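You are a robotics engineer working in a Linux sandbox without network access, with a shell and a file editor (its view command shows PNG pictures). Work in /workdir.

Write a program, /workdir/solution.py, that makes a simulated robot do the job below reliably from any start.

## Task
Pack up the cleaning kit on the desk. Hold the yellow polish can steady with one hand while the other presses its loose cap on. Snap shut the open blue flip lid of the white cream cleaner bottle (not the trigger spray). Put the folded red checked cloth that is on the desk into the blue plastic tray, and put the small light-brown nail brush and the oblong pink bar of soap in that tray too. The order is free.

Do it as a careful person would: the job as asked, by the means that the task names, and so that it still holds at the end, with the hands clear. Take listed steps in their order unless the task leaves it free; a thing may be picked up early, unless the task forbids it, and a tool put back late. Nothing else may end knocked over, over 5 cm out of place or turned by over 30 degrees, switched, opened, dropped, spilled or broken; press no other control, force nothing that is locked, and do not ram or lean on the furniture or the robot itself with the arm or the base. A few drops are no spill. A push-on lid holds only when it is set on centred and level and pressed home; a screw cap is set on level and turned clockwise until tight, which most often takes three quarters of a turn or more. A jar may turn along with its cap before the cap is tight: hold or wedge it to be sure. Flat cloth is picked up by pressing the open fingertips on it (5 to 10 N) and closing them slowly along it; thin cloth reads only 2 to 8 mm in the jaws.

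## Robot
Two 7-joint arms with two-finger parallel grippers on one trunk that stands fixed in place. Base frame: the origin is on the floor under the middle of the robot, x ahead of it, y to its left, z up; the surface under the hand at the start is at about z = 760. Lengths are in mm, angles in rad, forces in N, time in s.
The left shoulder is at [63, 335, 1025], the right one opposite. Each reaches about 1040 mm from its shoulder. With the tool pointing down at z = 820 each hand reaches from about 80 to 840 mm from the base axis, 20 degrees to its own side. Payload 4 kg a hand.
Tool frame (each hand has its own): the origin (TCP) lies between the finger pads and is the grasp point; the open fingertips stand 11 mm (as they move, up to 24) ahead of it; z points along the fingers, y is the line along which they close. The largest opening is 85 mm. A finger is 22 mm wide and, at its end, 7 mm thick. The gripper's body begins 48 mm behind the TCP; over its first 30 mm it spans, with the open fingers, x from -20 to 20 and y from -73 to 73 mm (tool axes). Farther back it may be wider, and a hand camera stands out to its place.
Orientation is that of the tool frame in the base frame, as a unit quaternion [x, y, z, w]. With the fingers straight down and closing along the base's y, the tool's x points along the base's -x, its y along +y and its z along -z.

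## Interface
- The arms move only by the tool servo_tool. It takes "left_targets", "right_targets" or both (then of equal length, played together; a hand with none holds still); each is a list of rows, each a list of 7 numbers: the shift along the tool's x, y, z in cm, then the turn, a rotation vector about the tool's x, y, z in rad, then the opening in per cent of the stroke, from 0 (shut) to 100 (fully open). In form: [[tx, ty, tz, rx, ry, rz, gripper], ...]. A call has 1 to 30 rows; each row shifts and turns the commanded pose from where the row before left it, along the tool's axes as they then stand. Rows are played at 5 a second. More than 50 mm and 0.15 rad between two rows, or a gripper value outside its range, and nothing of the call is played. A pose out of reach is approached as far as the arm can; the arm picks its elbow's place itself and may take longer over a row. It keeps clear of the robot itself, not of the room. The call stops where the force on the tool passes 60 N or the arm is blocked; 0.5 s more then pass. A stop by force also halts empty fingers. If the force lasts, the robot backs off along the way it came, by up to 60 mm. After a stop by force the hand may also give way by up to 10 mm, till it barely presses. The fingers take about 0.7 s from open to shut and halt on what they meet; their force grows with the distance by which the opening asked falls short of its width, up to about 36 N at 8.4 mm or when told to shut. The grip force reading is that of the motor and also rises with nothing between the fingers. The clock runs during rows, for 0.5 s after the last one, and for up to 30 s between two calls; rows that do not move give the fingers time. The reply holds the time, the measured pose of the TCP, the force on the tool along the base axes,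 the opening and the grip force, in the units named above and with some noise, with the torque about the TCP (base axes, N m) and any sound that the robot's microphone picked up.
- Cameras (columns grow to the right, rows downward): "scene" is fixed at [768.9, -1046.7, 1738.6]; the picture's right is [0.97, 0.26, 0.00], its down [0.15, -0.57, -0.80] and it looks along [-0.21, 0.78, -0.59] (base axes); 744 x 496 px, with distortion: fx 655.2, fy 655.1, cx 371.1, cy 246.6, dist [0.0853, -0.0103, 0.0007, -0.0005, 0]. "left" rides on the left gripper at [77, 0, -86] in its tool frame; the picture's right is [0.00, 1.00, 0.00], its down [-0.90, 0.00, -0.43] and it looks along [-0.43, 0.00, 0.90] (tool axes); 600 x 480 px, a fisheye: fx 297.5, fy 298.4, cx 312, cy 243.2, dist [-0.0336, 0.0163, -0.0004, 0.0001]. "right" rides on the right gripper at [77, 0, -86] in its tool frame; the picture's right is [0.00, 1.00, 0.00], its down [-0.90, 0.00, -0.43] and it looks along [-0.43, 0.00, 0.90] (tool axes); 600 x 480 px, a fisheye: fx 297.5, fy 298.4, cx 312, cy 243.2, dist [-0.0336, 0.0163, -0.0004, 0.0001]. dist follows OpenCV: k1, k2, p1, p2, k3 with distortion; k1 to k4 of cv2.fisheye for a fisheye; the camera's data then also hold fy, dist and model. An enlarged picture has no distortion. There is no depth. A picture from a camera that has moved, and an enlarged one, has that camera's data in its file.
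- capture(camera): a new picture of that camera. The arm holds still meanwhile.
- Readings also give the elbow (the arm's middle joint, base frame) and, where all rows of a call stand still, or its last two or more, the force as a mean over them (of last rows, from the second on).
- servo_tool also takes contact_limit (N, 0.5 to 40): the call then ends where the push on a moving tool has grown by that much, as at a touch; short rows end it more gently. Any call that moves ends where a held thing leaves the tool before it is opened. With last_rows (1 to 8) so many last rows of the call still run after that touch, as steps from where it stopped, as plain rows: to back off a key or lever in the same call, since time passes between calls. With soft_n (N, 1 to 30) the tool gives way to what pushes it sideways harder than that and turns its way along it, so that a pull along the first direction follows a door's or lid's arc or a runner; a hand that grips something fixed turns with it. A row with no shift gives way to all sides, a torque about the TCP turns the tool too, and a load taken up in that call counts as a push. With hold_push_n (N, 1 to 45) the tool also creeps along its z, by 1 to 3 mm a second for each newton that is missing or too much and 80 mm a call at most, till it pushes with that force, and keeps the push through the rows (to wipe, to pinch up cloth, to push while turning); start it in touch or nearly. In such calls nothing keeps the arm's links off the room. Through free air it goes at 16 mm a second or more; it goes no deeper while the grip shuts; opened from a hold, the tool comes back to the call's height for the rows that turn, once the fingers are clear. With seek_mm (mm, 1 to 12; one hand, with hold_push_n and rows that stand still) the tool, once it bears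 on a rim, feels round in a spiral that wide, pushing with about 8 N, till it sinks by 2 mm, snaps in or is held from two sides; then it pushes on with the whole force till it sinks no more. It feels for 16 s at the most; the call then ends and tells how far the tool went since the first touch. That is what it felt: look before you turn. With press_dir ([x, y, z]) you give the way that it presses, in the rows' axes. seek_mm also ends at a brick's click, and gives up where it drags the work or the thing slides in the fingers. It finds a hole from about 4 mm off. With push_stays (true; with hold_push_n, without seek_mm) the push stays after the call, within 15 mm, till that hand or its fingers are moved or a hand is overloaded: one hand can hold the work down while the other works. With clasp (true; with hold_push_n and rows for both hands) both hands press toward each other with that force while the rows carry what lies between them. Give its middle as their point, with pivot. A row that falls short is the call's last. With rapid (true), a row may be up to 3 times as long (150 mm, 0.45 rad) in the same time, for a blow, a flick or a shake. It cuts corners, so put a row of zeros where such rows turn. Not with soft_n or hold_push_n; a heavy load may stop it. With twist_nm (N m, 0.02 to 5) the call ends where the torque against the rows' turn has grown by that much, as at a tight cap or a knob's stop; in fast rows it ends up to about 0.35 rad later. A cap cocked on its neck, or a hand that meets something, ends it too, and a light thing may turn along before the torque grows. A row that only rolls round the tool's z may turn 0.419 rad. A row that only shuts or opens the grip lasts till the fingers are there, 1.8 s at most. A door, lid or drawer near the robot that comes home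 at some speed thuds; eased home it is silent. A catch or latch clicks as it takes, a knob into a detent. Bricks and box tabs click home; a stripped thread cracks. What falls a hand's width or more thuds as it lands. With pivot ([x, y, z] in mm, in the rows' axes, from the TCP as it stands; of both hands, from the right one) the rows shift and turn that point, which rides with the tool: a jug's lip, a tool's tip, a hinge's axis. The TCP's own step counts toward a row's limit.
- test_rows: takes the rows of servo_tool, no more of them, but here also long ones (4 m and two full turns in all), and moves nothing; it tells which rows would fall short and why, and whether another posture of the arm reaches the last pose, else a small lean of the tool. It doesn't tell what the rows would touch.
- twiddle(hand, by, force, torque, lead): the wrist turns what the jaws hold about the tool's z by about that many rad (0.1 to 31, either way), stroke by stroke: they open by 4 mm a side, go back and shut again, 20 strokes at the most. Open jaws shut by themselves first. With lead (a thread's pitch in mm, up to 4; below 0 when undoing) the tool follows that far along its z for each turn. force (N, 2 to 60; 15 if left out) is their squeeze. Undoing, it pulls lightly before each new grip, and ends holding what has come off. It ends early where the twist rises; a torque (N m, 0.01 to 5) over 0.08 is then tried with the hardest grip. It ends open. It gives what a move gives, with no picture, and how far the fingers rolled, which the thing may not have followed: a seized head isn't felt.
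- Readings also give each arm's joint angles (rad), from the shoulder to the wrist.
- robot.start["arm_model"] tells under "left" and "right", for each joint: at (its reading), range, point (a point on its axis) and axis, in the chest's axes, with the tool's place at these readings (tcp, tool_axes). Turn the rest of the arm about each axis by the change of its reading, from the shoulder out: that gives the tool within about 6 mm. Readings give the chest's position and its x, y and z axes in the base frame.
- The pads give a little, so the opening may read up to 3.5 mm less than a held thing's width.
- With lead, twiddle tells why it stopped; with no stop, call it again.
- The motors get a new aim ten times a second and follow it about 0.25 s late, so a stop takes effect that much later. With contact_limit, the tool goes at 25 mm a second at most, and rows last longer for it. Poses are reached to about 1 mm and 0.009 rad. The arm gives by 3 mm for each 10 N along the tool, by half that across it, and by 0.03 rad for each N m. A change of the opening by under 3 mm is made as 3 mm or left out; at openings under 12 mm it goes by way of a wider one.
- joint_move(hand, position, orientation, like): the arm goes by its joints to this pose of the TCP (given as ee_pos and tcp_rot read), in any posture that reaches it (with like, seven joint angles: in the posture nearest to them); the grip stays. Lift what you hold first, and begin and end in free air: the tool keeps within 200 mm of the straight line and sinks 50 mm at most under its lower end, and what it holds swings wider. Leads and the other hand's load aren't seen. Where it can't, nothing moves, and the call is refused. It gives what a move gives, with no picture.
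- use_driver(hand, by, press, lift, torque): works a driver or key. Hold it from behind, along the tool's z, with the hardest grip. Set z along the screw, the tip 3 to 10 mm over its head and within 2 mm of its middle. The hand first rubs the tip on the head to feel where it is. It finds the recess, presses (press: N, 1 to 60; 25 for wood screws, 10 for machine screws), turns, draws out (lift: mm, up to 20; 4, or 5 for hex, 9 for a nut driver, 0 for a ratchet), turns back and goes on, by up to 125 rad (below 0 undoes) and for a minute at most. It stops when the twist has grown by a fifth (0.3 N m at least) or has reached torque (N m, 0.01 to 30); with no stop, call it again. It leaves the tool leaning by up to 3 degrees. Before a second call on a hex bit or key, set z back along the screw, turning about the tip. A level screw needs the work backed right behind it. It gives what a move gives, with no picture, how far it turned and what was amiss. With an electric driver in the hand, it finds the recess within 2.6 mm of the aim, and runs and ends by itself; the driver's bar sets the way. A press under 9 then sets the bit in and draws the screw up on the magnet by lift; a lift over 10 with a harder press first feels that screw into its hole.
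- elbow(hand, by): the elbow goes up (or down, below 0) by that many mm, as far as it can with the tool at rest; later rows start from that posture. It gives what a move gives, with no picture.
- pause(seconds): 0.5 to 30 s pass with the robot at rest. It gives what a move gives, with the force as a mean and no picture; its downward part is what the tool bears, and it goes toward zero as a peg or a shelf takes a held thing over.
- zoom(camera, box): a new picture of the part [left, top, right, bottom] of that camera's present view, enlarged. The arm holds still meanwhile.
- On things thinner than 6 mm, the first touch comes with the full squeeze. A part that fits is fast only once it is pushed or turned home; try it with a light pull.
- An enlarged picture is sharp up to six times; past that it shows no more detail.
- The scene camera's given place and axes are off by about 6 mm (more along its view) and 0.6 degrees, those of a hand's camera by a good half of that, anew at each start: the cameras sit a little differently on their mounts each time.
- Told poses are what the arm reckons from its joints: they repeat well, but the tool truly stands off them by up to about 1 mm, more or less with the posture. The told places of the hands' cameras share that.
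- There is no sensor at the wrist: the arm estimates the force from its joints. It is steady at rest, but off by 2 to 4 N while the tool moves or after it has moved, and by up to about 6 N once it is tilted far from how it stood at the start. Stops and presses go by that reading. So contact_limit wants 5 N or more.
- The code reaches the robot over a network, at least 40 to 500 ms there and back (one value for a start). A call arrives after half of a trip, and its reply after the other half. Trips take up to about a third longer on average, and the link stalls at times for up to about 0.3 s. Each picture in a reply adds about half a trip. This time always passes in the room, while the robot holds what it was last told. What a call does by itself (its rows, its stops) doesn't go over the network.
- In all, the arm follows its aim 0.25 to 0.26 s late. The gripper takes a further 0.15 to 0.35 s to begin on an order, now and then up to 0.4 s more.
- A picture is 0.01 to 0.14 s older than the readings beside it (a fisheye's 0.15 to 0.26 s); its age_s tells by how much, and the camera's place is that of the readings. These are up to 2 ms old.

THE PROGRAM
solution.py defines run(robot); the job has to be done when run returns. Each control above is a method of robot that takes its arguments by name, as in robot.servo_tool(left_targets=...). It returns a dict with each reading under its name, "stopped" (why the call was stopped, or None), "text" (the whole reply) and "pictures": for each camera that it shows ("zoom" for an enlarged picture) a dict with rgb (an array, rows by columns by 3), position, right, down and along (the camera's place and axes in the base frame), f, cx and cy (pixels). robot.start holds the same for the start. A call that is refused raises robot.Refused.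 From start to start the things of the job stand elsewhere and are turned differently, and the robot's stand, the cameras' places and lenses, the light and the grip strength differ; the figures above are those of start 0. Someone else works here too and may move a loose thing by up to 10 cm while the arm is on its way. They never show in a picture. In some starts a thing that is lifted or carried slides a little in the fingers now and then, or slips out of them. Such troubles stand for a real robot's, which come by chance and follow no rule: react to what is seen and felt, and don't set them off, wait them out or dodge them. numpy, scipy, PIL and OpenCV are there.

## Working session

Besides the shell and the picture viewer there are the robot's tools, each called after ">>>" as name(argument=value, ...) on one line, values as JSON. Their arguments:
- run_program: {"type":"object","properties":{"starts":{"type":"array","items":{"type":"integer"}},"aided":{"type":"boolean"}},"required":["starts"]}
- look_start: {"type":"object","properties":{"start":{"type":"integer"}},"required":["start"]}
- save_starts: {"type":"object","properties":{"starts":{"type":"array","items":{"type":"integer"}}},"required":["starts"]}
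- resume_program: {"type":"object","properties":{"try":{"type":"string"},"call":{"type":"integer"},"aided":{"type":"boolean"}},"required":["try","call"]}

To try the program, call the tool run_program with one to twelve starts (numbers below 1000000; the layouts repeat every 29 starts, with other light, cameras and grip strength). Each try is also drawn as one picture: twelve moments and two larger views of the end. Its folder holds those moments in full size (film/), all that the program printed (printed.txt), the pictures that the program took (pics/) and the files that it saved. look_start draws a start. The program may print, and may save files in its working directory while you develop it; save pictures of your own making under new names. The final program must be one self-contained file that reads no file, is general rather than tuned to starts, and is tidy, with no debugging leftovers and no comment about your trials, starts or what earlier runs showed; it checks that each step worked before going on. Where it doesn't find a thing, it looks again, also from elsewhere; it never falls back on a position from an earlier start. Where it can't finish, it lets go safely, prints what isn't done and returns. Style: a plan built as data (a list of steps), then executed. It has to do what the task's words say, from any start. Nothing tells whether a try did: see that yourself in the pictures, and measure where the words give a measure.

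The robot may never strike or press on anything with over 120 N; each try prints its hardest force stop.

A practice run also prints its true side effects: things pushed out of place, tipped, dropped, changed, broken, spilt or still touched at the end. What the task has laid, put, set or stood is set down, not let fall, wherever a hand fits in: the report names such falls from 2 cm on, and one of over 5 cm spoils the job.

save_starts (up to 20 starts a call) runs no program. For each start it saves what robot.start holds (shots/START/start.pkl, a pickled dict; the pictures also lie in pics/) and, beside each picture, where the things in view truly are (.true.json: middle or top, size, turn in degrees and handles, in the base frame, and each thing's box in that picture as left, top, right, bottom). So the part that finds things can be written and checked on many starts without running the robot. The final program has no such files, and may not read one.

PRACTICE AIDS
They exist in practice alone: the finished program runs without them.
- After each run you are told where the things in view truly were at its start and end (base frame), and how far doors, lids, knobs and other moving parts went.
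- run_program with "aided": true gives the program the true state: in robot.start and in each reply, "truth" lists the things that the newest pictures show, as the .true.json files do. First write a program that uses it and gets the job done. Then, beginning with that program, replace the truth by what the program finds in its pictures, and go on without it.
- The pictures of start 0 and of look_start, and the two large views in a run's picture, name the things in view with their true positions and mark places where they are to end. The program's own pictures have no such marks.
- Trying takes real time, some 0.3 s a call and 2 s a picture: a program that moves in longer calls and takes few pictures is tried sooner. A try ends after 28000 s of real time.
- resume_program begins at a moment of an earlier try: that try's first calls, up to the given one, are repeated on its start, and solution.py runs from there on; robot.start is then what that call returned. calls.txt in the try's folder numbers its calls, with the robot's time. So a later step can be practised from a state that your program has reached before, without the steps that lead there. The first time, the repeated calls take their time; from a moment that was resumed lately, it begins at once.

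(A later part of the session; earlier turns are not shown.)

```bash
cd /workdir && cat dev/build.sh && wc -l dev/p*.py && cat dev/p1_base.py dev/p2_vision.py
```

```text
#!/bin/bash
cd /workdir
cat dev/p1_base.py dev/p2_vision.py dev/p4_clutter.py dev/p3_arm.py dev/p5_desk.py dev/p6_skills.py > dev/final.py
if [ "$1" = "final" ]; then cp dev/final.py solution.py; else cat dev/final.py dev/debug.py $1 > solution.py; fi
python3 -c "import ast;ast.parse(open('solution.py').read())" && wc -l dev/final.py
  243 dev/p1_base.py
  342 dev/p2_vision.py
  163 dev/p3_arm.py
   46 dev/p4_clutter.py
  213 dev/p5_desk.py
  574 dev/p6_skills.py
    9 dev/pt2.py
   19 dev/pt3.py
   57 dev/ptest.py
 1666 total
"""Pack up the cleaning kit: shut the flip lid, fill the tray and cap the polish can.

Things are found by laying their outlines over colour maps of the pictures.  Hand poses are
picked from many candidates by reach and by clearance, and every step is checked by touch,
sound or sight before the next begins.  Lengths are in mm, angles in rad, forces in N.
"""
import itertools
import math
from dataclasses import dataclass, replace
from functools import partial

import cv2
import numpy as np
from scipy import ndimage
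from scipy.spatial.distance import cdist
from scipy.spatial.transform import Rotation

DESK = 760.0
UP = np.array([0.0, 0.0, 1.0])
rad = np.radians


class Trouble(Exception):
    """A step did not go as it should; it is begun again from a fresh look."""


class Moved(Trouble):
    """A thing was not where the step expected it, but its new place has been seen."""


def cheapest(options, complaint):
    """The other items of the option (cost, ...) that costs least."""
    cost, *choice = min(options, key=lambda option: option[0], default=(np.inf,))
    if not np.isfinite(cost):
        raise Trouble(complaint)
    return choice


# --------------------------------------------------------------------------- geometry

def unit(v):
    return v / np.linalg.norm(v, axis=-1, keepdims=True)


def spin(axis, angle):
    """Rotation matrices about a coordinate axis (0, 1 or 2), one for each angle."""
    angle = np.asarray(angle, float)
    i, j = (axis + 1) % 3, (axis + 2) % 3
    m = np.zeros(angle.shape + (3, 3))
    m[..., axis, axis] = 1
    m[..., i, i] = m[..., j, j] = np.cos(angle)
    m[..., j, i], m[..., i, j] = np.sin(angle), -np.sin(angle)
    return m


def facing(heading, pitch, bank=0.0):
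    """Tool axes with the camera toward heading and the fingers swung that way from straight
    down by pitch; bank tips the line along which they close."""
    return spin(2, heading) @ spin(0, bank) @ spin(1, -np.asarray(pitch)) @ np.diag([1.0, -1.0, -1.0])


def grid(*axes):
    """Every combination of the axes' values, as one flat array for each axis."""
    return [a.ravel() for a in np.meshgrid(*axes, indexing="ij")]


def wrapped(angle, period=2 * math.pi):
    return (angle + period / 2) % period - period / 2


@dataclass
class Pose:
    """One pose of a tool, or an array of them."""
    p: np.ndarray
    R: np.ndarray

    def __getitem__(self, index):
        return Pose(self.p[index], self.R[index])

    def shifted(self, by):
        return Pose(self.p + by, self.R)

    def raised(self, mm):
        return self.shifted(mm * UP)

    def backed(self, mm):
        return self.shifted(-mm * self.R[..., 2])

    def carry(self, points):
        """Points given in the tool's axes, in the base frame."""
        return self.p[..., None, :] + points @ np.swapaxes(self.R, -1, -2)

    def attitude(self):
        """The heading and the pitch, as facing takes them."""
        return math.atan2(self.R[0, 1], -self.R[1, 1]), math.atan2(self.R[2, 0], -self.R[2, 2])

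    def turn_to(self, other):
        """The rotation vector that leads to another pose, in this one's axes."""
        return Rotation.from_matrix(np.swapaxes(self.R, -1, -2) @ other.R).as_rotvec()

    def gap(self, other):
        """The distance and the angle to another pose."""
        return np.linalg.norm(other.p - self.p, axis=-1), np.linalg.norm(self.turn_to(other), axis=-1)

    def toward(self, other, count):
        """This many poses, evenly spaced from this one to another, along a new first axis."""
        turns = np.linspace(0, self.turn_to(other), count)
        turns = Rotation.from_rotvec(turns.reshape(-1, 3)).as_matrix().reshape(turns.shape + (3,))
        return Pose(np.linspace(self.p, other.p, count), self.R @ turns)


def turned_about(point, R):
    """Poses that share one point."""
    return Pose(np.tile(point, (len(R), 1)), R)


# --------------------------------------------------------------------------- the things

SIZES = {"tray": (303, 255, 60), "cloth": (190, 190, 30), "soap": (87, 57, 30), "brush": (95, 36, 34),
         "can": (57, 57, 195), "cap": (57, 57, 52), "bottle": (46, 80, 205)}
CORNERS = {"tray": 24, "cloth": 10, "soap": 23, "brush": 10, "can": 28.5, "cap": 28.5, "bottle": 18}
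TRAY_FLOOR = np.array([128.0, 104.0])   # half sizes of its flat inside
BAND = (146.0, 160.0)                   # heights between which the can is yellow all round
CAP_SEAT = 164.0                        # height of the seated cap's rim over the can's foot
HINGE = np.array([20.0, 0.0, 207.0])    # of the flip lid, in the bottle's axes
LID_TOP = 8.0                           # the lid's outer face stands this far off the hinge


@dataclass
class Thing:
    kind: str
    foot: np.ndarray                    # middle of its underside
    yaw: float = 0.0                    # of its length; of the bottle, toward the hinge
    lid: float = 0.0                    # how far the bottle's lid stands open
    tipped: int = 0                     # quarter turns about its length, after a fall
    extent: tuple = None                # the cloth's size as it lies

    @property
    def size(self):
        length, width, height = self.extent or SIZES[self.kind]
        return (length, height, width) if self.tipped % 2 else (length, width, height)

    @property
    def corner(self):
        return 8 if self.tipped % 2 else CORNERS[self.kind]

    @property
    def middle(self):
        return self.foot + self.size[2] / 2 * UP

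    @property
    def axes(self):
        return spin(2, self.yaw)

    def local(self, points):
        return (points - self.foot) @ self.axes

    def placed(self, points):
        return self.foot + points @ self.axes.T

    def shaped(self, points):
        """Points of the upright thing, where they are as it lies."""
        if not self.tipped:
            return self.placed(points)
        return self.middle + (points - SIZES[self.kind][2] / 2 * UP) @ (self.axes @ spin(0, self.tipped * math.pi / 2)).T


def ring(length, width, corner, z):
    """Points round a level rectangle with rounded corners."""
    a = rad(np.arange(4.5, 360, 9))
    way = np.column_stack([np.cos(a), np.sin(a)])
    xy = np.sign(way) * (np.array([length, width]) / 2 - corner) + corner * way
    return np.column_stack([xy, np.full(len(a), z)])


def body(kind, *levels):
    """Points of a convex solid: the kind's ground plan, drawn in by some mm at each height."""
    length, width, _ = SIZES[kind]
    return np.vstack([ring(length - 2 * d, width - 2 * d, max(CORNERS[kind] - d, 1), z) for z, d in levels])


def disc(radius, low, high):
    return np.vstack([ring(2 * radius, 2 * radius, radius, z) for z in (low, high)])


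SHAPES = {"tray": body("tray", (60, 0), (54, 0), (0, 22)),
          "hollow": body("tray", (60, 28), (5, 32)),
          "soap": body("soap", (0, 10), (5, 2.5), (15, 0), (25, 2.5), (30, 10)),
          "brush": body("brush", (14, 0), (30, 0), (34, 3)),
          "flank": np.array([(x, y, z) for x, y in ((-47, 10), (-39, 18), (39, 18), (47, 10)) for z in (16, 33)]),
          "bristles": body("brush", (0, 3), (14, 4)),
          "cap": body("cap", (0, 1), (49, 1.5), (52, 4)),
          "label": disc(28, 5, BAND[0]), "band": disc(28, *BAND),
          "dome": body("can", (BAND[1], 0.5), (172, 3.5), (184, 13), (195, 21)),
          "can": body("can", (0, 0), (165, 0), (195, 20)),
          "bottle": body("bottle", (0, 0), (165, 0), (190, 12)),
          "shoulder": body("bottle", (135, 0), (160, 1), (186, 10)),
          "neck": disc(19.3, 190, 205),
          "lid": disc(19.3, -2, LID_TOP) - [20, 0, 0]}
# A part is all in its thing's colour, partly so, white or grey, or holds other things.
PLAIN, MIXED, PALE, ROOMY = (1, 0, 0, 0), (0, 1, 0, 0), (0, 0, 1, 0), (0, 0, 0, 1)
PAINT = {("tray", 0): (("tray", PLAIN), ("hollow", ROOMY)),
         ("can", 0): (("label", MIXED), ("band", PLAIN), ("dome", PALE)),
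         ("brush", 1): (("brush", ROOMY), ("bristles", PALE), ("flank", PLAIN)),
         ("brush", 2): (("brush", PLAIN), ("bristles", PALE))}


def coloured_parts(thing):
    """The convex parts that show the thing's colour, in the order in which they cover each other."""
    if thing.kind == "bottle":
        lid = HINGE + SHAPES["lid"] @ spin(1, thing.lid).T
        parts = [(SHAPES["shoulder"], PALE), (SHAPES["neck"], PLAIN), (lid, PLAIN)]
    else:
        parts = [(SHAPES[name], paint) for name, paint in PAINT.get((thing.kind, thing.tipped), [(thing.kind, PLAIN)])]
    return [(thing.shaped(points), paint) for points, paint in parts]


def plan_distance(local, half, corner):
    """Signed distance from a rectangle with rounded corners."""
    d = np.abs(local[..., :2]) - (np.asarray(half) - corner)
    return np.linalg.norm(np.maximum(d, 0), axis=-1) + np.minimum(d.max(axis=-1), 0) - corner


def column_distance(beside, above):
    """Signed distance from an upright column, given those from its side and from its top."""
    return np.hypot(np.maximum(beside, 0), np.maximum(above, 0)) + np.minimum(np.maximum(beside, above), 0)


def distance(thing, points):
    """Signed distance of points from a thing."""
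    local = thing.local(points)
    z = local[..., 2]
    length, width, height = thing.size
    beside = plan_distance(local, (length / 2, width / 2), thing.corner)
    if thing.kind == "tray":
        inside = plan_distance(local, TRAY_FLOOR, 12) - np.clip(z, 0, height) / 6
        return column_distance(np.maximum(beside, -inside), z - height)
    if thing.kind == "bottle":
        lid = column_distance(plan_distance(local - [15, 0, 0], (36, 22), 15), z - 250)
        return np.minimum(column_distance(beside, z - 195), lid)
    if thing.kind == "can":
        return np.minimum(column_distance(beside, z - 175), column_distance(beside + 13, z - height))
    return column_distance(beside, z - height)


# --------------------------------------------------------------------------- pictures

def between(x, low, high, soft):
    """1 well inside the range and 0 well outside it."""
    return np.clip(np.minimum(x - low, high - x) / soft + 0.5, 0, 1)


# A view's u and v are log(R/G) and log(B/G), less those of the desk in the same camera.
def pink(c):
    return between(c.u - 0.08 * c.shade, 0.09, 0.42, 0.05) * between(c.v - 0.35 * c.u + 0.11 * c.shade, 0.105, 0.3, 0.03)


def red(c):
    return between(c.u, 0.02, 1.2, 0.04) * between(c.v - 0.14 * c.u, 0.055, 0.175, 0.03)


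def wood(c):
    return between(c.u + 0.2 * c.v, 0.04, 0.22, 0.03) * between(c.v, -0.62, -0.11, 0.06)


def yellow(c):
    return between(c.u + 0.1 * c.v, -0.18, 0.05, 0.04) * between(c.v, -9, -0.27, 0.2)


def deep_yellow(c):
    return between(c.u + 0.1 * c.v, -0.3, 0.07, 0.04) * between(c.v, -9, -0.55, 0.25)


def light_blue(c):
    return between(c.u, -1.0, -0.24, 0.08) * between(c.v + 0.55 * c.u, 0.0, 0.265, 0.04)


def dark_blue(c):
    return between(c.u, -2.5, -0.13, 0.05) * between(c.v + 0.4 * c.u + 0.6 * np.maximum(c.u + 0.33, 0), 0.335, 1.5, 0.05)


def white(c):
    return between(c.u, -0.17, -0.035, 0.03) * between(c.v, 0.04, 0.25, 0.04)


def desk_brown(c):
    return between(c.u, -0.045, 0.06, 0.02) * between(c.v, -0.12, 0.06, 0.02)


COLOURS = {"tray": light_blue, "cloth": red, "soap": pink, "brush": wood, "can": yellow,
           "cap": deep_yellow, "bottle": dark_blue}
TALL = ("can", "cap", "bottle")         # things that may hide others


class View:
    """A picture with its camera's geometry and its colour maps."""

    def __init__(self, picture, tint=None, balls=None, shift=0.0):
        self.origin = np.array(picture["position"], float) + shift
        self.axes = Rotation.from_matrix([picture["right"], picture["down"], picture["along"]]).as_matrix()
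        self.focal = np.array([picture["f"], picture.get("fy", picture["f"])])
        self.centre = np.array([picture["cx"], picture["cy"]]) - 0.5
        self.fisheye = picture.get("model") == "fisheye"
        self.dist = np.array(picture.get("dist", np.zeros(5)), float)
        rgb = cv2.GaussianBlur(np.asarray(picture["rgb"], np.float32), (0, 0), 0.8) + 4
        self.light, self.yellowness = rgb.mean(axis=2), rgb[..., 1] - rgb[..., 2]
        self.u, self.v = np.log(rgb[..., 0] / rgb[..., 1]), np.log(rgb[..., 2] / rgb[..., 1])
        self.tint = self.desk_tint() if tint is None else tint
        self.u -= self.tint[0]
        self.v -= self.tint[1]
        self.shade = np.clip(2.4 - 3 * self.light / self.tint[2], 0, 1)
        self.glare = np.clip(5 * self.light / self.tint[2] - 6.3, 0, 1)
        self.lit = np.clip((self.light - 16) / 10, 0, 1)
        self.open = self.lit * self.free_of(balls)
        self.maps = {}

    def project(self, points):
        q = (points - self.origin) @ self.axes.T
        k = self.dist
        if self.fisheye:
            r = np.hypot(q[..., :1], q[..., 1:2]) + 1e-9
            t = np.arctan2(r, q[..., 2:])
            flat = q[..., :2] / r * t * np.polyval([k[3], k[2], k[1], k[0], 1], t * t)
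        else:
            flat = q[..., :2] / np.maximum(q[..., 2:], 1e-3)
            r2 = np.minimum((flat ** 2).sum(axis=-1, keepdims=True), 3)
            flat = flat * np.polyval([k[4], k[1], k[0], 1], r2)
        return flat * self.focal + self.centre

    def rays(self, pixels):
        flat = (pixels - self.centre) / self.focal
        k = self.dist
        r = t = np.linalg.norm(flat, axis=-1, keepdims=True) + 1e-9
        for _ in range(6):
            t = r / np.polyval([k[3], k[2], k[1], k[0], 1] if self.fisheye else [k[4], k[1], k[0], 1], t * t)
        t = t if self.fisheye else np.arctan(t)
        return np.concatenate([flat / r * np.sin(t), np.cos(t)], axis=-1) @ self.axes

    def sample(self, image, points):
        """The image where a two-dimensional array of points shows; 0 beyond its edges."""
        return cv2.remap(image.astype(np.float32), self.project(points).astype(np.float32), None, cv2.INTER_LINEAR)

    def desk_tint(self):
        """The bare desk's u, v and brightness."""
        colours = self.sample(np.dstack([self.u, self.v, self.light]), level(DESK, (400, 900), (-600, 400), 10))
        colours = colours[(colours[..., 0] > 0) & (colours[..., 1] < 0) & (colours[..., 2] > 45)]
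        return colours[np.linalg.norm((colours - np.median(colours, axis=0))[:, :2], axis=1) < 0.05].mean(axis=0)

    def free_of(self, balls):
        """1 where the picture is not covered by the balls (x, y, z, radius) that stand for the robot."""
        height, width = self.light.shape
        if balls is None:
            return np.ones((height, width), np.float32)
        rays = self.rays(np.dstack(np.meshgrid(np.arange(1.5, width, 4), np.arange(1.5, height, 4))))
        offset = balls[:, :3] - self.origin
        far = np.linalg.norm(offset, axis=1)
        ahead = (far > balls[:, 3] + 25) & (offset @ self.axes[2] > 0)
        edge = np.sqrt(1 - ((balls[ahead, 3] + 1.5) / far[ahead]) ** 2)
        covered = (rays @ unit(offset[ahead]).T > edge).any(axis=-1)
        return cv2.resize(1 - covered.astype(np.float32), (width, height))

    def colour(self, test):
        if test not in self.maps:
            self.maps[test] = (test(self) * self.lit).astype(np.float32)
        return self.maps[test]


def level(z, xs, ys, step):
    """A level grid of points; its rows run along x."""
    x, y = np.meshgrid(np.arange(*xs, step), np.arange(*ys, step), indexing="ij")
    return np.dstack([x, y, np.full(x.shape, z)]).astype(float)


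def mount_error(view, tool):
    """How far a hand's camera sits off its told place, in the tool's axes: the shift that best lays
    the edges of the dark pads of the open fingers on the picture."""
    along = np.linspace(-22, 7, 8)
    edges = [((11, 44.3, z), (0, 1, 0)) for z in along] + [((-11, 42.7, z), (-1, 0, 0)) for z in along]
    edges += [((11, 50, z), (0, -1, 0)) for z in along[:4]] + [((x, 42.7, 11), (0, 0, 1)) for x in np.linspace(-8, 8, 6)]
    points, outward = np.swapaxes(np.vstack([edges, np.multiply(edges, [1, -1, 1])]), 0, 1)
    best = np.zeros(3)
    for step, count in ((1.2, 13), (0.25, 5)):
        shifts = best + step * np.column_stack(grid(*[np.arange(-count, count + 1)] * 3))
        inside, outside = (view.sample(np.log(view.light + 10), tool.carry(points + mm * outward) - (shifts @ tool.R.T)[:, None])
                           for mm in (-0.9, 0.9))
        best = shifts[np.argmax(np.tanh(outside - inside).mean(axis=1))]
    return best


class Window:
    """The part of a view round a thing, redrawn without distortion, to lay the thing's outline on."""
    PIXELS = 200

    def __init__(self, view, thing, others, slack):
        points = np.vstack([part for part, _ in coloured_parts(thing)])
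        middle = points.mean(axis=0)
        self.origin, self.far = view.origin, np.linalg.norm(middle - view.origin)
        along = unit(unit(points - view.origin).mean(axis=0))
        across = unit(np.cross(view.axes[1], along))
        self.axes = np.array([across, np.cross(along, across), along])
        q = (points - view.origin) @ self.axes.T
        half = min(np.abs(q[:, :2] / np.maximum(q[:, 2:], 1)).max() + slack / self.far, 1.5)
        self.focal = self.PIXELS / 2 / half
        ticks = (np.arange(self.PIXELS) - self.PIXELS / 2) / self.focal
        spots = view.origin + np.dstack([*np.meshgrid(ticks, ticks), np.ones((self.PIXELS,) * 2)]) @ self.axes
        free = 1 - self.cover([other.shaped(SHAPES[other.kind]) for other in others if other.kind in TALL])
        seen = view.sample(view.open, spots) * free
        self.shows = view.sample(view.colour(COLOURS[thing.kind]), spots) * free
        pale = view.sample(view.colour(white), spots) * seen
        lacks = seen * (1 - self.shows) * (1 - 0.85 * view.sample(view.glare, spots))
        self.hits = np.dstack([self.shows, 0.5 * self.shows + 0.1 * pale, 0.5 * pale, self.shows])
        self.misses = np.dstack([lacks, 0.3 * lacks * (1 - pale), 0.5 * (seen - pale + self.shows), 0 * lacks])
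        self.worth = self.hits - self.misses

    def paint(self, parts):
        image = np.zeros((self.PIXELS, self.PIXELS, 4), np.float32)
        for points, paint in parts:
            q = (points - self.origin) @ self.axes.T
            if q[:, 2].min() > 5:
                pixels = np.clip(q[:, :2] / q[:, 2:] * self.focal + self.PIXELS / 2, -2000, 2000)
                cv2.fillConvexPoly(image, cv2.convexHull(np.round(pixels * 16).astype(np.int32)), paint, shift=4)
        return image

    def cover(self, solids):
        return self.paint([(points, PLAIN) for points in solids])[..., 0]

    def match(self, parts):
        """Area (mm2) of the outline that shows the colour, less the area that plainly does not."""
        return float(np.vdot(self.paint(parts), self.worth)) * (self.far / self.focal) ** 2

    def tally(self, parts):
        """For each paint, the area (mm2) that is as it should be, the area that is not, and the whole."""
        image, whole = self.paint(parts), self.cover([points for points, _ in parts])
        rim = cv2.distanceTransform((whole == 0).astype(np.uint8), cv2.DIST_L2, 3) < 12 * self.focal / self.far
        hits, misses = ((image * maps).sum(axis=(0, 1)) for maps in (self.hits, self.misses))
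        areas = image.sum(axis=(0, 1))
        misses[0] += np.vdot(rim - whole, self.shows) * areas[0] / max(whole.sum(), 1)
        return np.array([hits, misses, areas]) * (self.far / self.focal) ** 2


# --------------------------------------------------------------------------- finding things

FREEDOMS = {"tray": "xyw", "soap": "xyw", "brush": "xyw", "can": "xy", "cap": "xy", "bottle": "xywl"}
STANCES = {"soap": [(1, 180)], "brush": [(1, 360), (2, 180)], "cap": [(1, 180)]}   # after a fall: quarter turns, yaws
LEVERS = {"tray": 130, "soap": 35, "brush": 35, "cap": 28, "bottle": 25}
# Circles on which a thing shows these colours however it is turned: radius, height, and 1 if they face outward.
PROBES = {"tray": [(light_blue, 110, 50, 0)], "soap": [(pink, 15, 18, 0)], "brush": [(wood, 10, 26, 0)],
          "cap": [(deep_yellow, 15, 30, 0)], "bottle": [(dark_blue, 10, 200, 0), (white, 24, 165, 0)],
          "can": [(yellow, 28, 152, 1), (white, 12, 178, 0)]}
AGREEMENT = {"tray": 0.55, "soap": 0.7, "brush": 0.5, "can": 0.4, "cap": 0.6, "bottle": 0.55}


def nudged(thing, freedom, mm):
    """The thing shifted (x, y), turned (w) or with its lid swung (l)."""
    if freedom in "xy":
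        return replace(thing, foot=thing.foot + mm * np.eye(3)["xy".index(freedom)])
    angle = mm / LEVERS[thing.kind]
    if freedom == "w":
        return replace(thing, yaw=thing.yaw + angle)
    return replace(thing, lid=float(np.clip(thing.lid + angle, 0, rad(150))))


def match(thing, windows):
    parts = coloured_parts(thing)
    return sum(window.match(parts) for window in windows)


def fitted(thing, windows, steps):
    """The pose near this one whose outline fits the windows best."""
    freedoms = "xyw" if thing.tipped else FREEDOMS[thing.kind]
    moves = [((f, sign),) for f in freedoms for sign in (1, -1)]
    moves += [((f, s), (g, t)) for f, g in itertools.combinations(freedoms, 2) for s in (1, -1) for t in (1, -1)]
    best = match(thing, windows)
    for step in steps:
        for _ in range(25):
            for move in moves:
                trial = thing
                for freedom, sign in move:
                    trial = nudged(trial, freedom, sign * step)
                score = match(trial, windows)
                if score > best:
                    thing, best = trial, score
                    moves.insert(0, moves.pop(moves.index(move)))
                    break
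            else:
                break
    return thing


def agreement(thing, windows):
    """How well the colours fill the outline and end there (0 to 1), and how much of it was seen."""
    hits, misses, areas = sum(window.tally(coloured_parts(thing)) for window in windows)
    one_view = areas / len(windows) + 1
    shares = hits / (hits + misses + 0.05 * one_view)
    quality = (shares[0] * shares[2]) ** 0.5 if thing.kind in ("can", "bottle") else shares[0]
    return quality, (hits[0] + misses[0]) / one_view[0]


def likely_places(kind, views, xs, ys):
    """Where on the desk the views show the kind's colours, the likeliest first."""
    spots = level(DESK, xs, ys, 8)
    score = 1
    for test, radius, height, outward in PROBES[kind]:
        shows, seen = 0, 1.5
        for view in views:
            maps = np.dstack([view.colour(test), np.maximum(view.open * (1 - 0.85 * view.glare), view.colour(test))])
            toward = unit(view.origin - spots - height * UP)
            for probe in ring(2 * radius, 2 * radius, radius, height)[::5]:
                weight = np.clip(2 * toward[..., :2] @ probe[:2] / radius - 0.3, 0, 1) if outward else 1
                layers = view.sample(maps, spots + probe)
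                shows, seen = shows + weight * layers[..., 0], seen + weight * layers[..., 1]
        score = score * ndimage.gaussian_filter(shows / seen, 0.8) ** (1 / len(PROBES[kind]))
    peaks = (score == ndimage.maximum_filter(score, 7)) & (score > max(0.08, 0.4 * score.max()))
    return spots[peaks][np.argsort(-score[peaks])[:5]]


def first_guesses(kind, foot, fallen):
    """Groups of poses at this place; the best of each group is worth fitting."""
    if kind == "bottle":
        return [[Thing(kind, foot, rad(quarter + yaw), rad(lid)) for yaw in (-30, 0, 30) for lid in lids]
                for quarter in (0, 90, 180, 270) for lids in ((0, 20), (55, 80, 110, 140))]
    stances = [(0, 1 if kind in ("can", "cap") else 180)] + (STANCES.get(kind, []) if fallen else [])
    return [[Thing(kind, foot, rad(yaw), tipped=tipped) for yaw in range(first, min(first + 90, yaws), 15)]
            for tipped, yaws in stances for first in range(0, yaws, 90)]


def find(kind, views, others=(), near=None, fallen=False):
    """The thing of this kind in the views, or None; with near, only round that earlier sighting."""
    xs, ys = ((250, 1080), (-620, 600)) if near is None else [(c - 150, c + 150) for c in near.foot[:2]]
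    if kind == "cloth":
        return find_cloth(views, xs, ys)
    starts = [(first_guesses(kind, foot, fallen), 0) for foot in likely_places(kind, views, xs, ys)]
    if near is not None:
        starts.insert(0, ([[near]] + (first_guesses(kind, near.foot, fallen) if fallen else []), 0.15))
    best, highest = None, -np.inf
    for groups, credit in starts:
        windows = [Window(view, groups[0][0], others, 45) for view in views]
        guesses = [max(group, key=lambda t: match(t, windows)) for group in groups]
        thing = max((fitted(guess, windows, (10, 4)) for guess in guesses), key=lambda t: match(t, windows))
        windows = [Window(view, thing, others, 20) for view in views]
        thing = fitted(thing, windows, (2, 0.7))
        quality, seen = agreement(thing, windows)
        score = match(thing, windows) if kind == "bottle" else quality + credit
        inside = xs[0] < thing.foot[0] < xs[1] and ys[0] < thing.foot[1] < ys[1]
        if inside and quality + credit > AGREEMENT[kind] and seen > 0.2 and score > highest:
            best, highest = thing, score
    return best


def yellow_edge(view, guess, begins):
    """The middle of the level circle near guess at which the can's band ends, or the cap begins, seen
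    from the side.  The bearings of the two flanks give the axis, the front gives the height."""
    radius = 27.0
    under, way = view.origin * [1, 1, 0] + guess[2] * UP, (guess - view.origin) * [1, 1, 0]
    far = np.linalg.norm(way)
    turns, rises = np.arange(-0.7, 0.7, 0.002), np.linspace(*((1, 11) if begins else (-15, -3)), 16)
    fan = under + spin(2, turns) @ unit(way) * math.sqrt(far ** 2 - radius ** 2)
    slope = ndimage.gaussian_filter1d(view.sample(view.yellowness, fan + rises[:, None, None] * UP).mean(axis=0), 2, order=1)
    middles, ranges = (turns[:, None] + turns) / 2, radius / np.sin(np.maximum(turns - turns[:, None], 1e-3) / 2)
    strength = np.sqrt(np.maximum(slope[:, None], 0) * np.maximum(-slope, 0))
    best = np.unravel_index(np.argmax(strength / (1 + (middles * far / 10) ** 2 + ((ranges - far) / 15) ** 2)), ranges.shape)
    if strength[best] < 1.5 or abs(ranges[best] - far) > 25:
        raise Trouble("the yellow outline is not clear")
    ahead, rises = spin(2, middles[best]) @ unit(way), np.arange(-14, 14, 0.25)
    axis = under + ranges[best] * ahead
    front = axis - radius * spin(2, rad(np.arange(-50, 51, 5))) @ ahead + rises[:, None, None] * UP
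    slope = ndimage.gaussian_filter1d(view.sample(view.yellowness, front).mean(axis=1), 3, order=1)
    return axis + rises[np.argmax(slope if begins else -slope)] * UP


def find_cloth(views, xs, ys):
    """The largest patch of red and white checks."""
    step = 4
    spots = level(DESK + 12, xs, ys, step)
    shows = sum(view.sample(view.colour(red), spots) for view in views)
    seen = sum(view.sample(np.maximum(view.open, view.colour(red)), spots) for view in views)
    mask = (ndimage.gaussian_filter(shows / (seen + 0.1), 1.2) > 0.4).astype(np.uint8)
    mask = cv2.morphologyEx(mask, cv2.MORPH_CLOSE, np.ones((3, 3)))
    mask = cv2.morphologyEx(mask, cv2.MORPH_OPEN, np.ones((4, 4)))
    contours = cv2.findContours(mask, cv2.RETR_EXTERNAL, cv2.CHAIN_APPROX_NONE)[0]
    patch = max(contours, key=cv2.contourArea, default=None)
    if patch is None or cv2.contourArea(patch) * step ** 2 < 95 ** 2:
        return None
    middle, sides, angle = cv2.minAreaRect(spots[patch[:, 0, 1], patch[:, 0, 0], :2].astype(np.float32))
    return Thing("cloth", np.array([*middle, DESK]), rad(angle), extent=(*sides, SIZES["cloth"][2]))
```

```bash
cd /workdir && cat dev/p4_clutter.py dev/p3_arm.py
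```

```text
class Clutter:
    """Whatever else stands on the desk, and the wall: what is left when every line of sight that
    ends on the bare desk is carved out of the room."""
    STEP, XS, YS, HEIGHT = 10, (200, 1250), (-800, 700), 300

    def __init__(self, views, things):
        bare, strange = [], []
        for view in views:
            known = np.zeros(view.light.shape, np.uint8)
            for thing in things:
                length, width, height = thing.size
                hull = [ring(length + 16, width + 16, thing.corner, z) for z in (0, height + 10)]
                cv2.fillConvexPoly(known, cv2.convexHull(view.project(thing.placed(np.vstack(hull))).astype(np.int32)), 1)
            bare.append(view.colour(desk_brown) * view.open)
            strange.append((view.open - bare[-1]) * (1 - known))

        def shown(maps, height):
            spots = level(DESK + height, self.XS, self.YS, self.STEP)
            return np.array([view.sample(image, spots) > 0.6 for view, image in zip(views, maps)])

        top = ndimage.binary_opening(shown(bare, 0).sum(axis=0) >= 2, iterations=2)
        labels = ndimage.label(top)[0]
        top = labels == np.argmax(np.bincount(labels[top]))
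        desk = np.zeros(top.shape, np.uint8)
        cv2.fillConvexPoly(desk, cv2.convexHull(np.argwhere(top)[:, ::-1].astype(np.int32)), 1)
        self.inland = ndimage.distance_transform_edt(desk, self.STEP)
        standing = ndimage.binary_opening((self.inland > 20) & (shown(strange, 8).sum(axis=0) >= 2), np.ones((2, 2)))
        solid = np.zeros(top.shape + (45,), bool)
        for layer in range(self.HEIGHT // self.STEP):
            standing &= ~shown(bare, self.STEP * layer + 8).any(axis=0)
            solid[..., layer] = standing
        solid[np.flatnonzero(desk.any(axis=1))[-1] + 1:] = True
        self.field = ndimage.distance_transform_edt(~solid, self.STEP) - self.STEP / 2

    def look_up(self, table, points):
        cells = (points - [self.XS[0], self.YS[0], DESK + self.STEP / 2]) / self.STEP
        return ndimage.map_coordinates(table, np.moveaxis(cells, -1, 0)[:table.ndim], order=1, mode="nearest")

    def distance(self, points):
        return self.look_up(self.field, points)

    def edge_distance(self, points):
        """How far points lie in from the desk's edges."""
        return self.look_up(self.inland, points)


# --------------------------------------------------------------------------- the arms

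SIDES = {"left": 1, "right": -1}
UPPER_ARM, FOREARM, HAND, STROKE = 420.8, 314.3, 309.5, 85.0
MOST_PUSH, GIVE = 45, 0.29              # the most that the arm holds by itself; the mm it gives for each N
DOWN, LEVEL = 1, -1                     # the ways the wrist bends: to work from above, or from the side


def shoulder(side):
    return np.array([61.0, SIDES[side] * 332.0, 1025.0])


def bearing(side, point):
    """The heading from the shoulder to a point."""
    way = point - shoulder(side)
    return np.arctan2(way[..., 1], way[..., 0])


def fingertip(opening):
    """How far the fingertips stand ahead of the TCP."""
    return 24 - 13 * (opening / STROKE) ** 2.6


def hand_balls(opening):
    """Balls (x, y, z, radius) that fill the gripper, its camera and the wrist, in the tool's axes."""
    tip, half = fingertip(opening), opening / 2
    finger = [(x, half + 4, tip - z, 5) for x in (-6, 6) for z in (5, 17, 30)]
    finger += [(0, half + 10, tip - 41, 14), (0, 21 + 0.8 * half, tip - 60, 18), (0, 46 + 0.12 * opening, -80, 19),
               (0, 22, -69, 22), (0, 30, -98, 26)]
    paired = np.array(finger + [(57, 24, -154, 29)], float)
    single = [(82, 0, -98, 21), (52, 0, -104, 19), (-33, 0, -102, 27), (0, 0, -125, 42)]
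    single += [(0, 0, -z, 50) for z in np.linspace(165, HAND, 5)]
    return np.vstack([paired, paired * [1, -1, 1, 1], single])


def posture(side, pose):
    """For tool poses: the elbow's place and the joint angles when the elbow stands up, and the wrist's
    distance from the shoulder."""
    way = pose.backed(HAND).p - shoulder(side)
    far = np.linalg.norm(way, axis=-1)
    span = np.clip(far, 200, UPPER_ARM + FOREARM - 0.01)
    heading = np.arctan2(way[..., 1], way[..., 0])
    lean = np.arccos(way[..., 2] / far) - np.arccos((UPPER_ARM ** 2 + span ** 2 - FOREARM ** 2) / (2 * UPPER_ARM * span))
    bend = np.arccos((span ** 2 - UPPER_ARM ** 2 - FOREARM ** 2) / (2 * UPPER_ARM * FOREARM))
    elbow = shoulder(side) + UPPER_ARM * (spin(2, heading) @ spin(1, lean))[..., 2]
    m = np.swapaxes(spin(2, heading) @ spin(1, lean + bend), -1, -2) @ pose.R @ spin(2, math.pi)
    way = np.where(m[..., 0, 2] < 0, -1, 1)
    twist, flex = np.arctan2(way * m[..., 1, 2], way * m[..., 0, 2]), way * np.arccos(np.clip(m[..., 2, 2], -1, 1))
    roll = np.arctan2(way * m[..., 2, 1], -way * m[..., 2, 0])
    sign = SIDES[side]
    return elbow, np.stack([-sign * heading, lean, 0 * lean, bend, sign * twist, flex, sign * roll], axis=-1), far


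def in_reach(joints, far, margin):
    return (far > 262 + 3 * margin) & (far < 731 - margin) & (np.abs(joints[..., 5:]) < [1.98, 2.85]).all(axis=-1)


def strain(side, pose, wrist):
    """How awkward poses are with the wrist bent this way; endless where they are out of reach."""
    _, joints, far = posture(side, pose)
    twist, flex, roll = np.moveaxis(joints[..., 4:], -1, 0)
    cost = (np.maximum(far - 690, 0) / 30 + (twist / 1.5) ** 2 + (roll / 2.2) ** 2
            + 5 * np.maximum(0.4 - wrist * flex, 0) + 4 * np.maximum(0.25 - joints[..., 1], 0))
    return np.where(in_reach(joints, far, 7) & (wrist * flex > 0.18) & (np.abs(twist) < 1.4), cost, np.inf)


def arm_balls(side, pose, opening, load=None, elbow=None):
    """Balls that fill the whole arm and its load at these poses, in the base frame."""
    balls = hand_balls(opening) if load is None else np.vstack([hand_balls(opening), load])
    elbow = (posture(side, pose)[0] if elbow is None else elbow)[..., None, :]
    wrist = pose.backed(HAND).p[..., None, :]
    shares = np.linspace(0, 0.84, 6)[:, None]
    links = [elbow + shares * (end - elbow) for end in (wrist, shoulder(side))]
    centres = np.concatenate([pose.carry(balls[:, :3]), *links], axis=-2)
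    radii = np.concatenate([balls[:, 3], np.full(2 * len(shares), 58.0)])
    return np.concatenate([centres, np.broadcast_to(radii[:, None], centres.shape[:-1] + (1,))], axis=-1)


class Arm:
    """One arm: its latest readings and its plain moves."""

    def __init__(self, robot, side):
        self.robot, self.side = robot, side
        self.asked = STROKE             # the opening it was last told
        self.held = None                # the kind of thing in its jaws
        self.load = None                # balls round that thing while it is carried, in the tool's axes
        self.source = None              # the pose at which that thing was taken
        self.tint = None                # of the desk in its camera
        self.mount = None               # how far that camera sits off its told place
        self.sounds = ""
        self.read(robot.start)

    def read(self, reply):
        position, turn, self.width, force, elbow, joints = (
            reply[f"{self.side}_{name}"] for name in ("ee_pos", "tcp_rot", "width", "force", "elbow", "joint angles"))
        self.pose = Pose(np.array(position, float), Rotation.from_quat(turn).as_matrix())
        self.force, self.elbow, self.joints = np.array(force), np.array(elbow), np.array(joints)
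        self.sounds += str(reply.get("heard") or "")

    def balls(self):
        return arm_balls(self.side, self.pose, min(self.width, STROKE), self.load, self.elbow)

    def play(self, rows, **options):
        """Play rows; returns why they were stopped, if they were."""
        for first in range(0, len(rows), 30):
            reply = self.robot.servo_tool(**{self.side + "_targets": rows[first:first + 30]}, **options)
            self.read(reply)
            if reply["stopped"]:
                return reply["stopped"]
        return None

    def row(self, shift=(0, 0, 0), turn=(0, 0, 0)):
        return [*(float(mm) / 10 for mm in shift), *map(float, turn), float(np.clip(100 * self.asked / STROKE, 0, 100))]

    def follow(self, poses, step, **options):
        """Go straight from pose to pose, by this many mm a row; returns why it was stopped, if it was."""
        rows, last = [], self.pose
        for pose in poses:
            far, angle = last.gap(pose)
            if far < 0.1 and angle < 0.001:
                continue
            count = math.ceil(max(far / step, angle / min(0.12, step / 150)))
            way, turn = last.toward(pose, count + 1), last.turn_to(pose) / count
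            rows += [self.row((way.p[i + 1] - way.p[i]) @ way.R[i], turn) for i in range(count)]
            last = pose
        return self.play(rows, **options)

    def move(self, *poses, step=35, **options):
        """Go through free air."""
        stopped = self.follow(poses, step, **options)
        if not stopped and self.pose.gap(poses[-1])[0] > 4:
            stopped = self.follow(poses[-1:], 10, **options)
        if stopped:
            raise Trouble(f"the {self.side} hand was stopped: {stopped}")
        far, angle = self.pose.gap(poses[-1])
        if far > 8 or angle > 0.08:
            raise Trouble(f"the {self.side} hand fell short by {far:.0f} mm")

    def creep(self, pose):
        """Go slowly to a pose close to things, ready to stop at a touch."""
        self.move(pose, step=5, contact_limit=14)

    def sink(self, depth, force, step=2.0):
        """Go down until the push has grown by this force; tells whether it did."""
        return bool(self.follow([self.pose.raised(-depth)], step, contact_limit=force))

    def grip(self, opening):
        if self.asked != min(opening, STROKE):
            self.asked = min(opening, STROKE)
            self.play([self.row()] * 2)

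    def swing(self, pose, tries=3):
        """Go by the joints into the elbow-up posture at a pose."""
        try:
            self.read(self.robot.joint_move(hand=self.side, position=pose.p.tolist(),
                                            orientation=Rotation.from_matrix(pose.R).as_quat().tolist(),
                                            like=posture(self.side, pose)[1].tolist()))
        except self.robot.Refused:
            if tries == 1:
                raise
            self.swing(pose, tries - 1)
```

```bash
cd /workdir && cat dev/p5_desk.py
```

```text
# --------------------------------------------------------------------------- what is known, and getting about

ALOFT = DESK + 370                      # high enough over everything for a hand to swing freely


def station(x, y, heading, pitch):
    return Pose(np.array([x, y, ALOFT]), facing(rad(heading), rad(pitch)))


RESTS = {DOWN: {"left": station(540, 480, -5, 14), "right": station(540, -480, 5, 14)},
         LEVEL: {"left": station(700, 380, 4, 88), "right": station(700, -380, -4, 88)}}
LOOKOUTS = [("right", station(440, -340, 5, 36)), ("left", station(440, 120, -5, 36)),
            ("left", station(640, 300, 0, 28)), ("right", station(640, -140, 5, 28))]
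MORE_LOOKOUTS = [("right", station(400, -200, 20, 8)), ("left", station(400, 260, -20, 8)),
                 ("right", station(730, -300, 10, 32)), ("left", station(730, 90, -15, 36))]
KINDS = ("can", "cap", "bottle", "tray", "cloth", "soap", "brush")
# Balls (x, y, z, radius) round a thing that hangs in the fingers, in its own axes.
FILLINGS = {"soap": [(x, y, 15, 19) for x in (-26, 0, 26) for y in (-12, 12)],
            "brush": [(x, 0, 18, 23) for x in (-30, -10, 10, 30)],
            "cap": [(0, 0, 26, 37)], "can": [(0, 0, z, 31) for z in (31, 65, 100, 135, 168)],
            "cloth": [(0, 0, -20, 55), (-50, 0, -55, 55), (50, 0, -55, 55)]}


def filling(thing, grasp):
    """The balls round a thing, in the axes of the tool that takes it."""
    balls = np.array(FILLINGS[thing.kind], float)
    return np.column_stack([(thing.shaped(balls[:, :3]) - grasp.p) @ grasp.R, balls[:, 3]])


def ways_out(side, pose):
    """Poses round and above one, turned as it is or squarely away from the shoulder."""
    ahead, across, rise, square = grid([60, 0, -80, -160], [-110, 0, 110], [0, 25, 65, 130, 200, 280], [False, True])
    points = pose.p + np.column_stack([ahead, across, rise]) @ spin(2, bearing(side, pose.p)).T
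    squared = facing(bearing(side, points), max(pose.attitude()[1], rad(25)))
    return Pose(points, np.where(square[:, None, None], squared, pose.R))


class Desk:
    """The arms, the things as last seen, and the ways between them."""

    def __init__(self, robot):
        self.robot = robot
        self.arms = {side: Arm(robot, side) for side in SIDES}
        self.things = {}
        self.unsure = set(KINDS)        # the things whose places call for a fresh look
        self.handled = set()            # the things that have been lifted, and so may have fallen over
        self.clutter = None
        self.fastened = set()           # the things whose lid or cap was heard and seen to be home
        self.can_home = None            # where the can stood before it was first shifted

    def other(self, arm):
        return next(each for each in self.arms.values() if each is not arm)

    # ---- seeing

    def look(self, arm):
        picture = self.robot.capture(camera=arm.side)["pictures"][arm.side]
        if arm.mount is None:
            view = View(picture)
            arm.tint, arm.mount = view.tint, mount_error(view, arm.pose)
        return View(picture, arm.tint, np.vstack([each.balls() for each in self.arms.values()]), arm.pose.R @ arm.mount)

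    def note(self, kind, views, near=None):
        """Find a thing in the views and keep its place; returns it, or None."""
        thing = find(kind, views, [each for each in self.things.values() if each.kind != kind], near, kind in self.handled)
        if thing:
            self.things[kind] = thing
            self.unsure.discard(kind)
        return thing

    def sight(self, kind, views):
        """The thing, found anew round where it was."""
        thing = self.note(kind, views, self.things[kind])
        if not thing:
            raise Trouble(f"the {kind} is not where it was")
        return thing

    def tour(self, lookouts):
        views = []
        for side, pose in lookouts:
            self.travel(self.arms[side], pose)
            views.append(self.look(self.arms[side]))
        return views

    def inspect(self, arm, kind):
        """The thing, found anew from two sides and from as near as is safe."""
        thing = self.things[kind]
        top = thing.foot + thing.size[2] * UP
        pitch, turn, depth = grid(rad([12, 27, 42]), rad([0, -30, 30]), [100, 150, 200, 260, 330])
        R = facing(bearing(arm.side, top) + turn, pitch)
        views = []
        for across in (115, -115):
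            poses = Pose(top + R @ [-55, across, 0], R).backed(depth[:, None])
            cost = self.rate(arm.side, [poses], STROKE, other=self.other(arm).balls(), least=25)
            pose, = cheapest(zip(cost + depth / 50 + pitch + np.abs(turn), poses), f"the {kind} can't be seen from near")
            views += self.tour([(arm.side, pose)])
        return self.sight(kind, views)

    def survey(self, wanted):
        """Look over the whole desk and take stock, from further places where a wanted thing stays hidden."""
        views = self.tour(LOOKOUTS)
        for kind in KINDS[2:] if "can" in self.fastened else KINDS:
            self.note(kind, views, self.things.get(kind))
        missing = [kind for kind in wanted if kind in self.unsure]
        more = self.tour(MORE_LOOKOUTS) if missing else []
        for kind in missing:
            if not self.note(kind, views + more):
                self.note(kind, more)
        self.clutter = self.clutter or Clutter(views, self.things.values())

    def locate(self, kinds):
        if self.unsure.intersection(kinds):
            for arm in self.arms.values():
                self.park(arm)
            self.survey(kinds)
        for kind in self.unsure.intersection(kinds):
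            raise Trouble(f"the {kind} is nowhere to be seen")

    # ---- judging poses

    def clearance(self, balls, skip=(), other=None):
        """For each set of balls, its least gap to the things, the clutter and the other arm's balls."""
        centres, radii = balls[..., :3], balls[..., 3]
        gaps = [distance(thing, centres) for kind, thing in self.things.items() if kind not in skip]
        gaps.append(radii + 20 + 10 * (centres[..., 2] - radii - DESK))   # fingertips may all but touch the desk
        if self.clutter:
            gaps.append(self.clutter.distance(centres))
        if other is not None:
            gaps.append((cdist(centres.reshape(-1, 3), other[:, :3]) - other[:, 3]).min(axis=1).reshape(radii.shape) - 8)
        return (np.min(gaps, axis=0) - radii).min(axis=-1)

    def rate(self, side, stages, opening, skip=(), other=None, wrist=DOWN, least=6):
        """A cost for each candidate, whose poses are given stage by stage; endless for those that won't do."""
        cost = np.max([strain(side, poses, wrist) for poses in stages], axis=0)
        fit = np.isfinite(cost)
        if fit.any():
            gap = np.min([self.clearance(arm_balls(side, poses[fit], opening), skip, other) for poses in stages], axis=0)
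            cost[fit] += np.where(gap < least, np.inf, (np.maximum(28 - gap, 0) / 12) ** 2)
        return cost

    # ---- getting about

    def route(self, arm, goal):
        """A short clear way to a pose, as a list of corners: one near its start, one near its end, and the end."""
        other = self.other(arm).balls()

        def gaps_at(poses):
            return self.clearance(arm_balls(arm.side, poses, min(arm.width, STROKE), arm.load), other=other)

        def length(start, end):
            far, angle = start.gap(end)
            return np.maximum(far, 250 * angle)

        def toll(start, end, count):
            poses = start.toward(end, count)
            _, joints, far = posture(arm.side, poses)
            gaps = gaps_at(poses)
            sound = ((in_reach(joints, far, 0) & (gaps > least))[1:] & (np.abs(np.diff(joints, axis=0)).max(axis=-1) < 0.6))
            risk = np.maximum(3.5 - gaps / 10, 0) ** 2 + (arm.load is not None) * ((poses.p[..., 2] - DESK) / 120) ** 2
            return np.where(sound.all(axis=0), length(start, end) * (1 + risk.mean(axis=0)), np.inf)

        least = min(8, gaps_at(arm.pose[None])[0] - 2, gaps_at(goal[None])[0] - 2)
        outs, ins = ways_out(arm.side, arm.pose), ways_out(arm.side, goal)
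        i, j = grid(np.arange(len(outs.p)), np.arange(len(ins.p)))
        ends = toll(arm.pose[None], outs, 14)[i] + toll(goal[None], ins, 14)[j]
        bound = ends + length(outs[i], ins[j])
        order = np.argsort(bound)[:np.isfinite(bound).sum()]
        best, lowest = None, np.inf
        for batch in np.array_split(order, len(order) // 30 + 1):
            if not len(batch) or bound[batch[0]] > 0.85 * lowest:
                break
            cost = ends[batch] + toll(outs[i[batch]], ins[j[batch]], 32)
            if cost.min() < lowest:
                best, lowest = batch[np.argmin(cost)], cost.min()
        if best is None:
            raise Trouble(f"there is no clear way for the {arm.side} hand")
        return outs[i[best]], ins[j[best]], goal

    def travel(self, arm, goal):
        """Take a hand to a pose; the wrist changes its bend high up at the hand's resting place."""
        now, then = (DOWN if posture(arm.side, pose)[1][5] > 0 else LEVEL for pose in (arm.pose, goal))
        if now != then:
            self.travel(arm, RESTS[now][arm.side])
            arm.swing(RESTS[then][arm.side])
        if max(arm.pose.gap(goal)[0], 100 * arm.pose.gap(goal)[1]) > 2:
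            arm.move(*self.route(arm, goal), step=35 if arm.load is None else 25)
        if goal.p[2] >= ALOFT and np.abs(arm.joints - posture(arm.side, goal)[1]).max() > 0.4:
            arm.swing(goal)

    def park(self, arm):
        self.travel(arm, RESTS[DOWN][arm.side])

    def nearer_arm(self, kind):
        return min(self.arms.values(), key=lambda arm: np.linalg.norm(self.things[kind].foot - shoulder(arm.side)))

    def close_in(self, arm, kind, grasp, distances):
        """Go up to a grasp along the fingers, looking from each distance; returns the grasp as it came to be."""
        self.travel(arm, grasp.backed(distances[0]))
        for back in (*distances[1:], 0):
            before, view = self.things[kind], self.look(arm)
            after = self.sight(kind, [view])
            if kind == "can":
                after.foot[:2] = yellow_edge(view, (before.foot + after.foot) / 2 + BAND[1] * UP, begins=False)[:2]
            turn = wrapped(after.yaw - before.yaw, math.pi) if kind in ("soap", "brush") or after.tipped else 0.0
            grasp = Pose(after.foot + spin(2, turn) @ (grasp.p - before.foot), spin(2, turn) @ grasp.R)
            gap = self.clearance(arm_balls(arm.side, grasp[None], arm.asked), (kind,), self.other(arm).balls())[0]
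            shift = np.linalg.norm(after.middle - before.middle)
            if shift > (40 if kind == "cloth" else 20) or abs(turn) > 0.3 or after.tipped != before.tipped or gap < 1:
                raise Moved(f"the {kind} is not quite where it was")
            arm.creep(grasp.backed(back))
        return grasp
```

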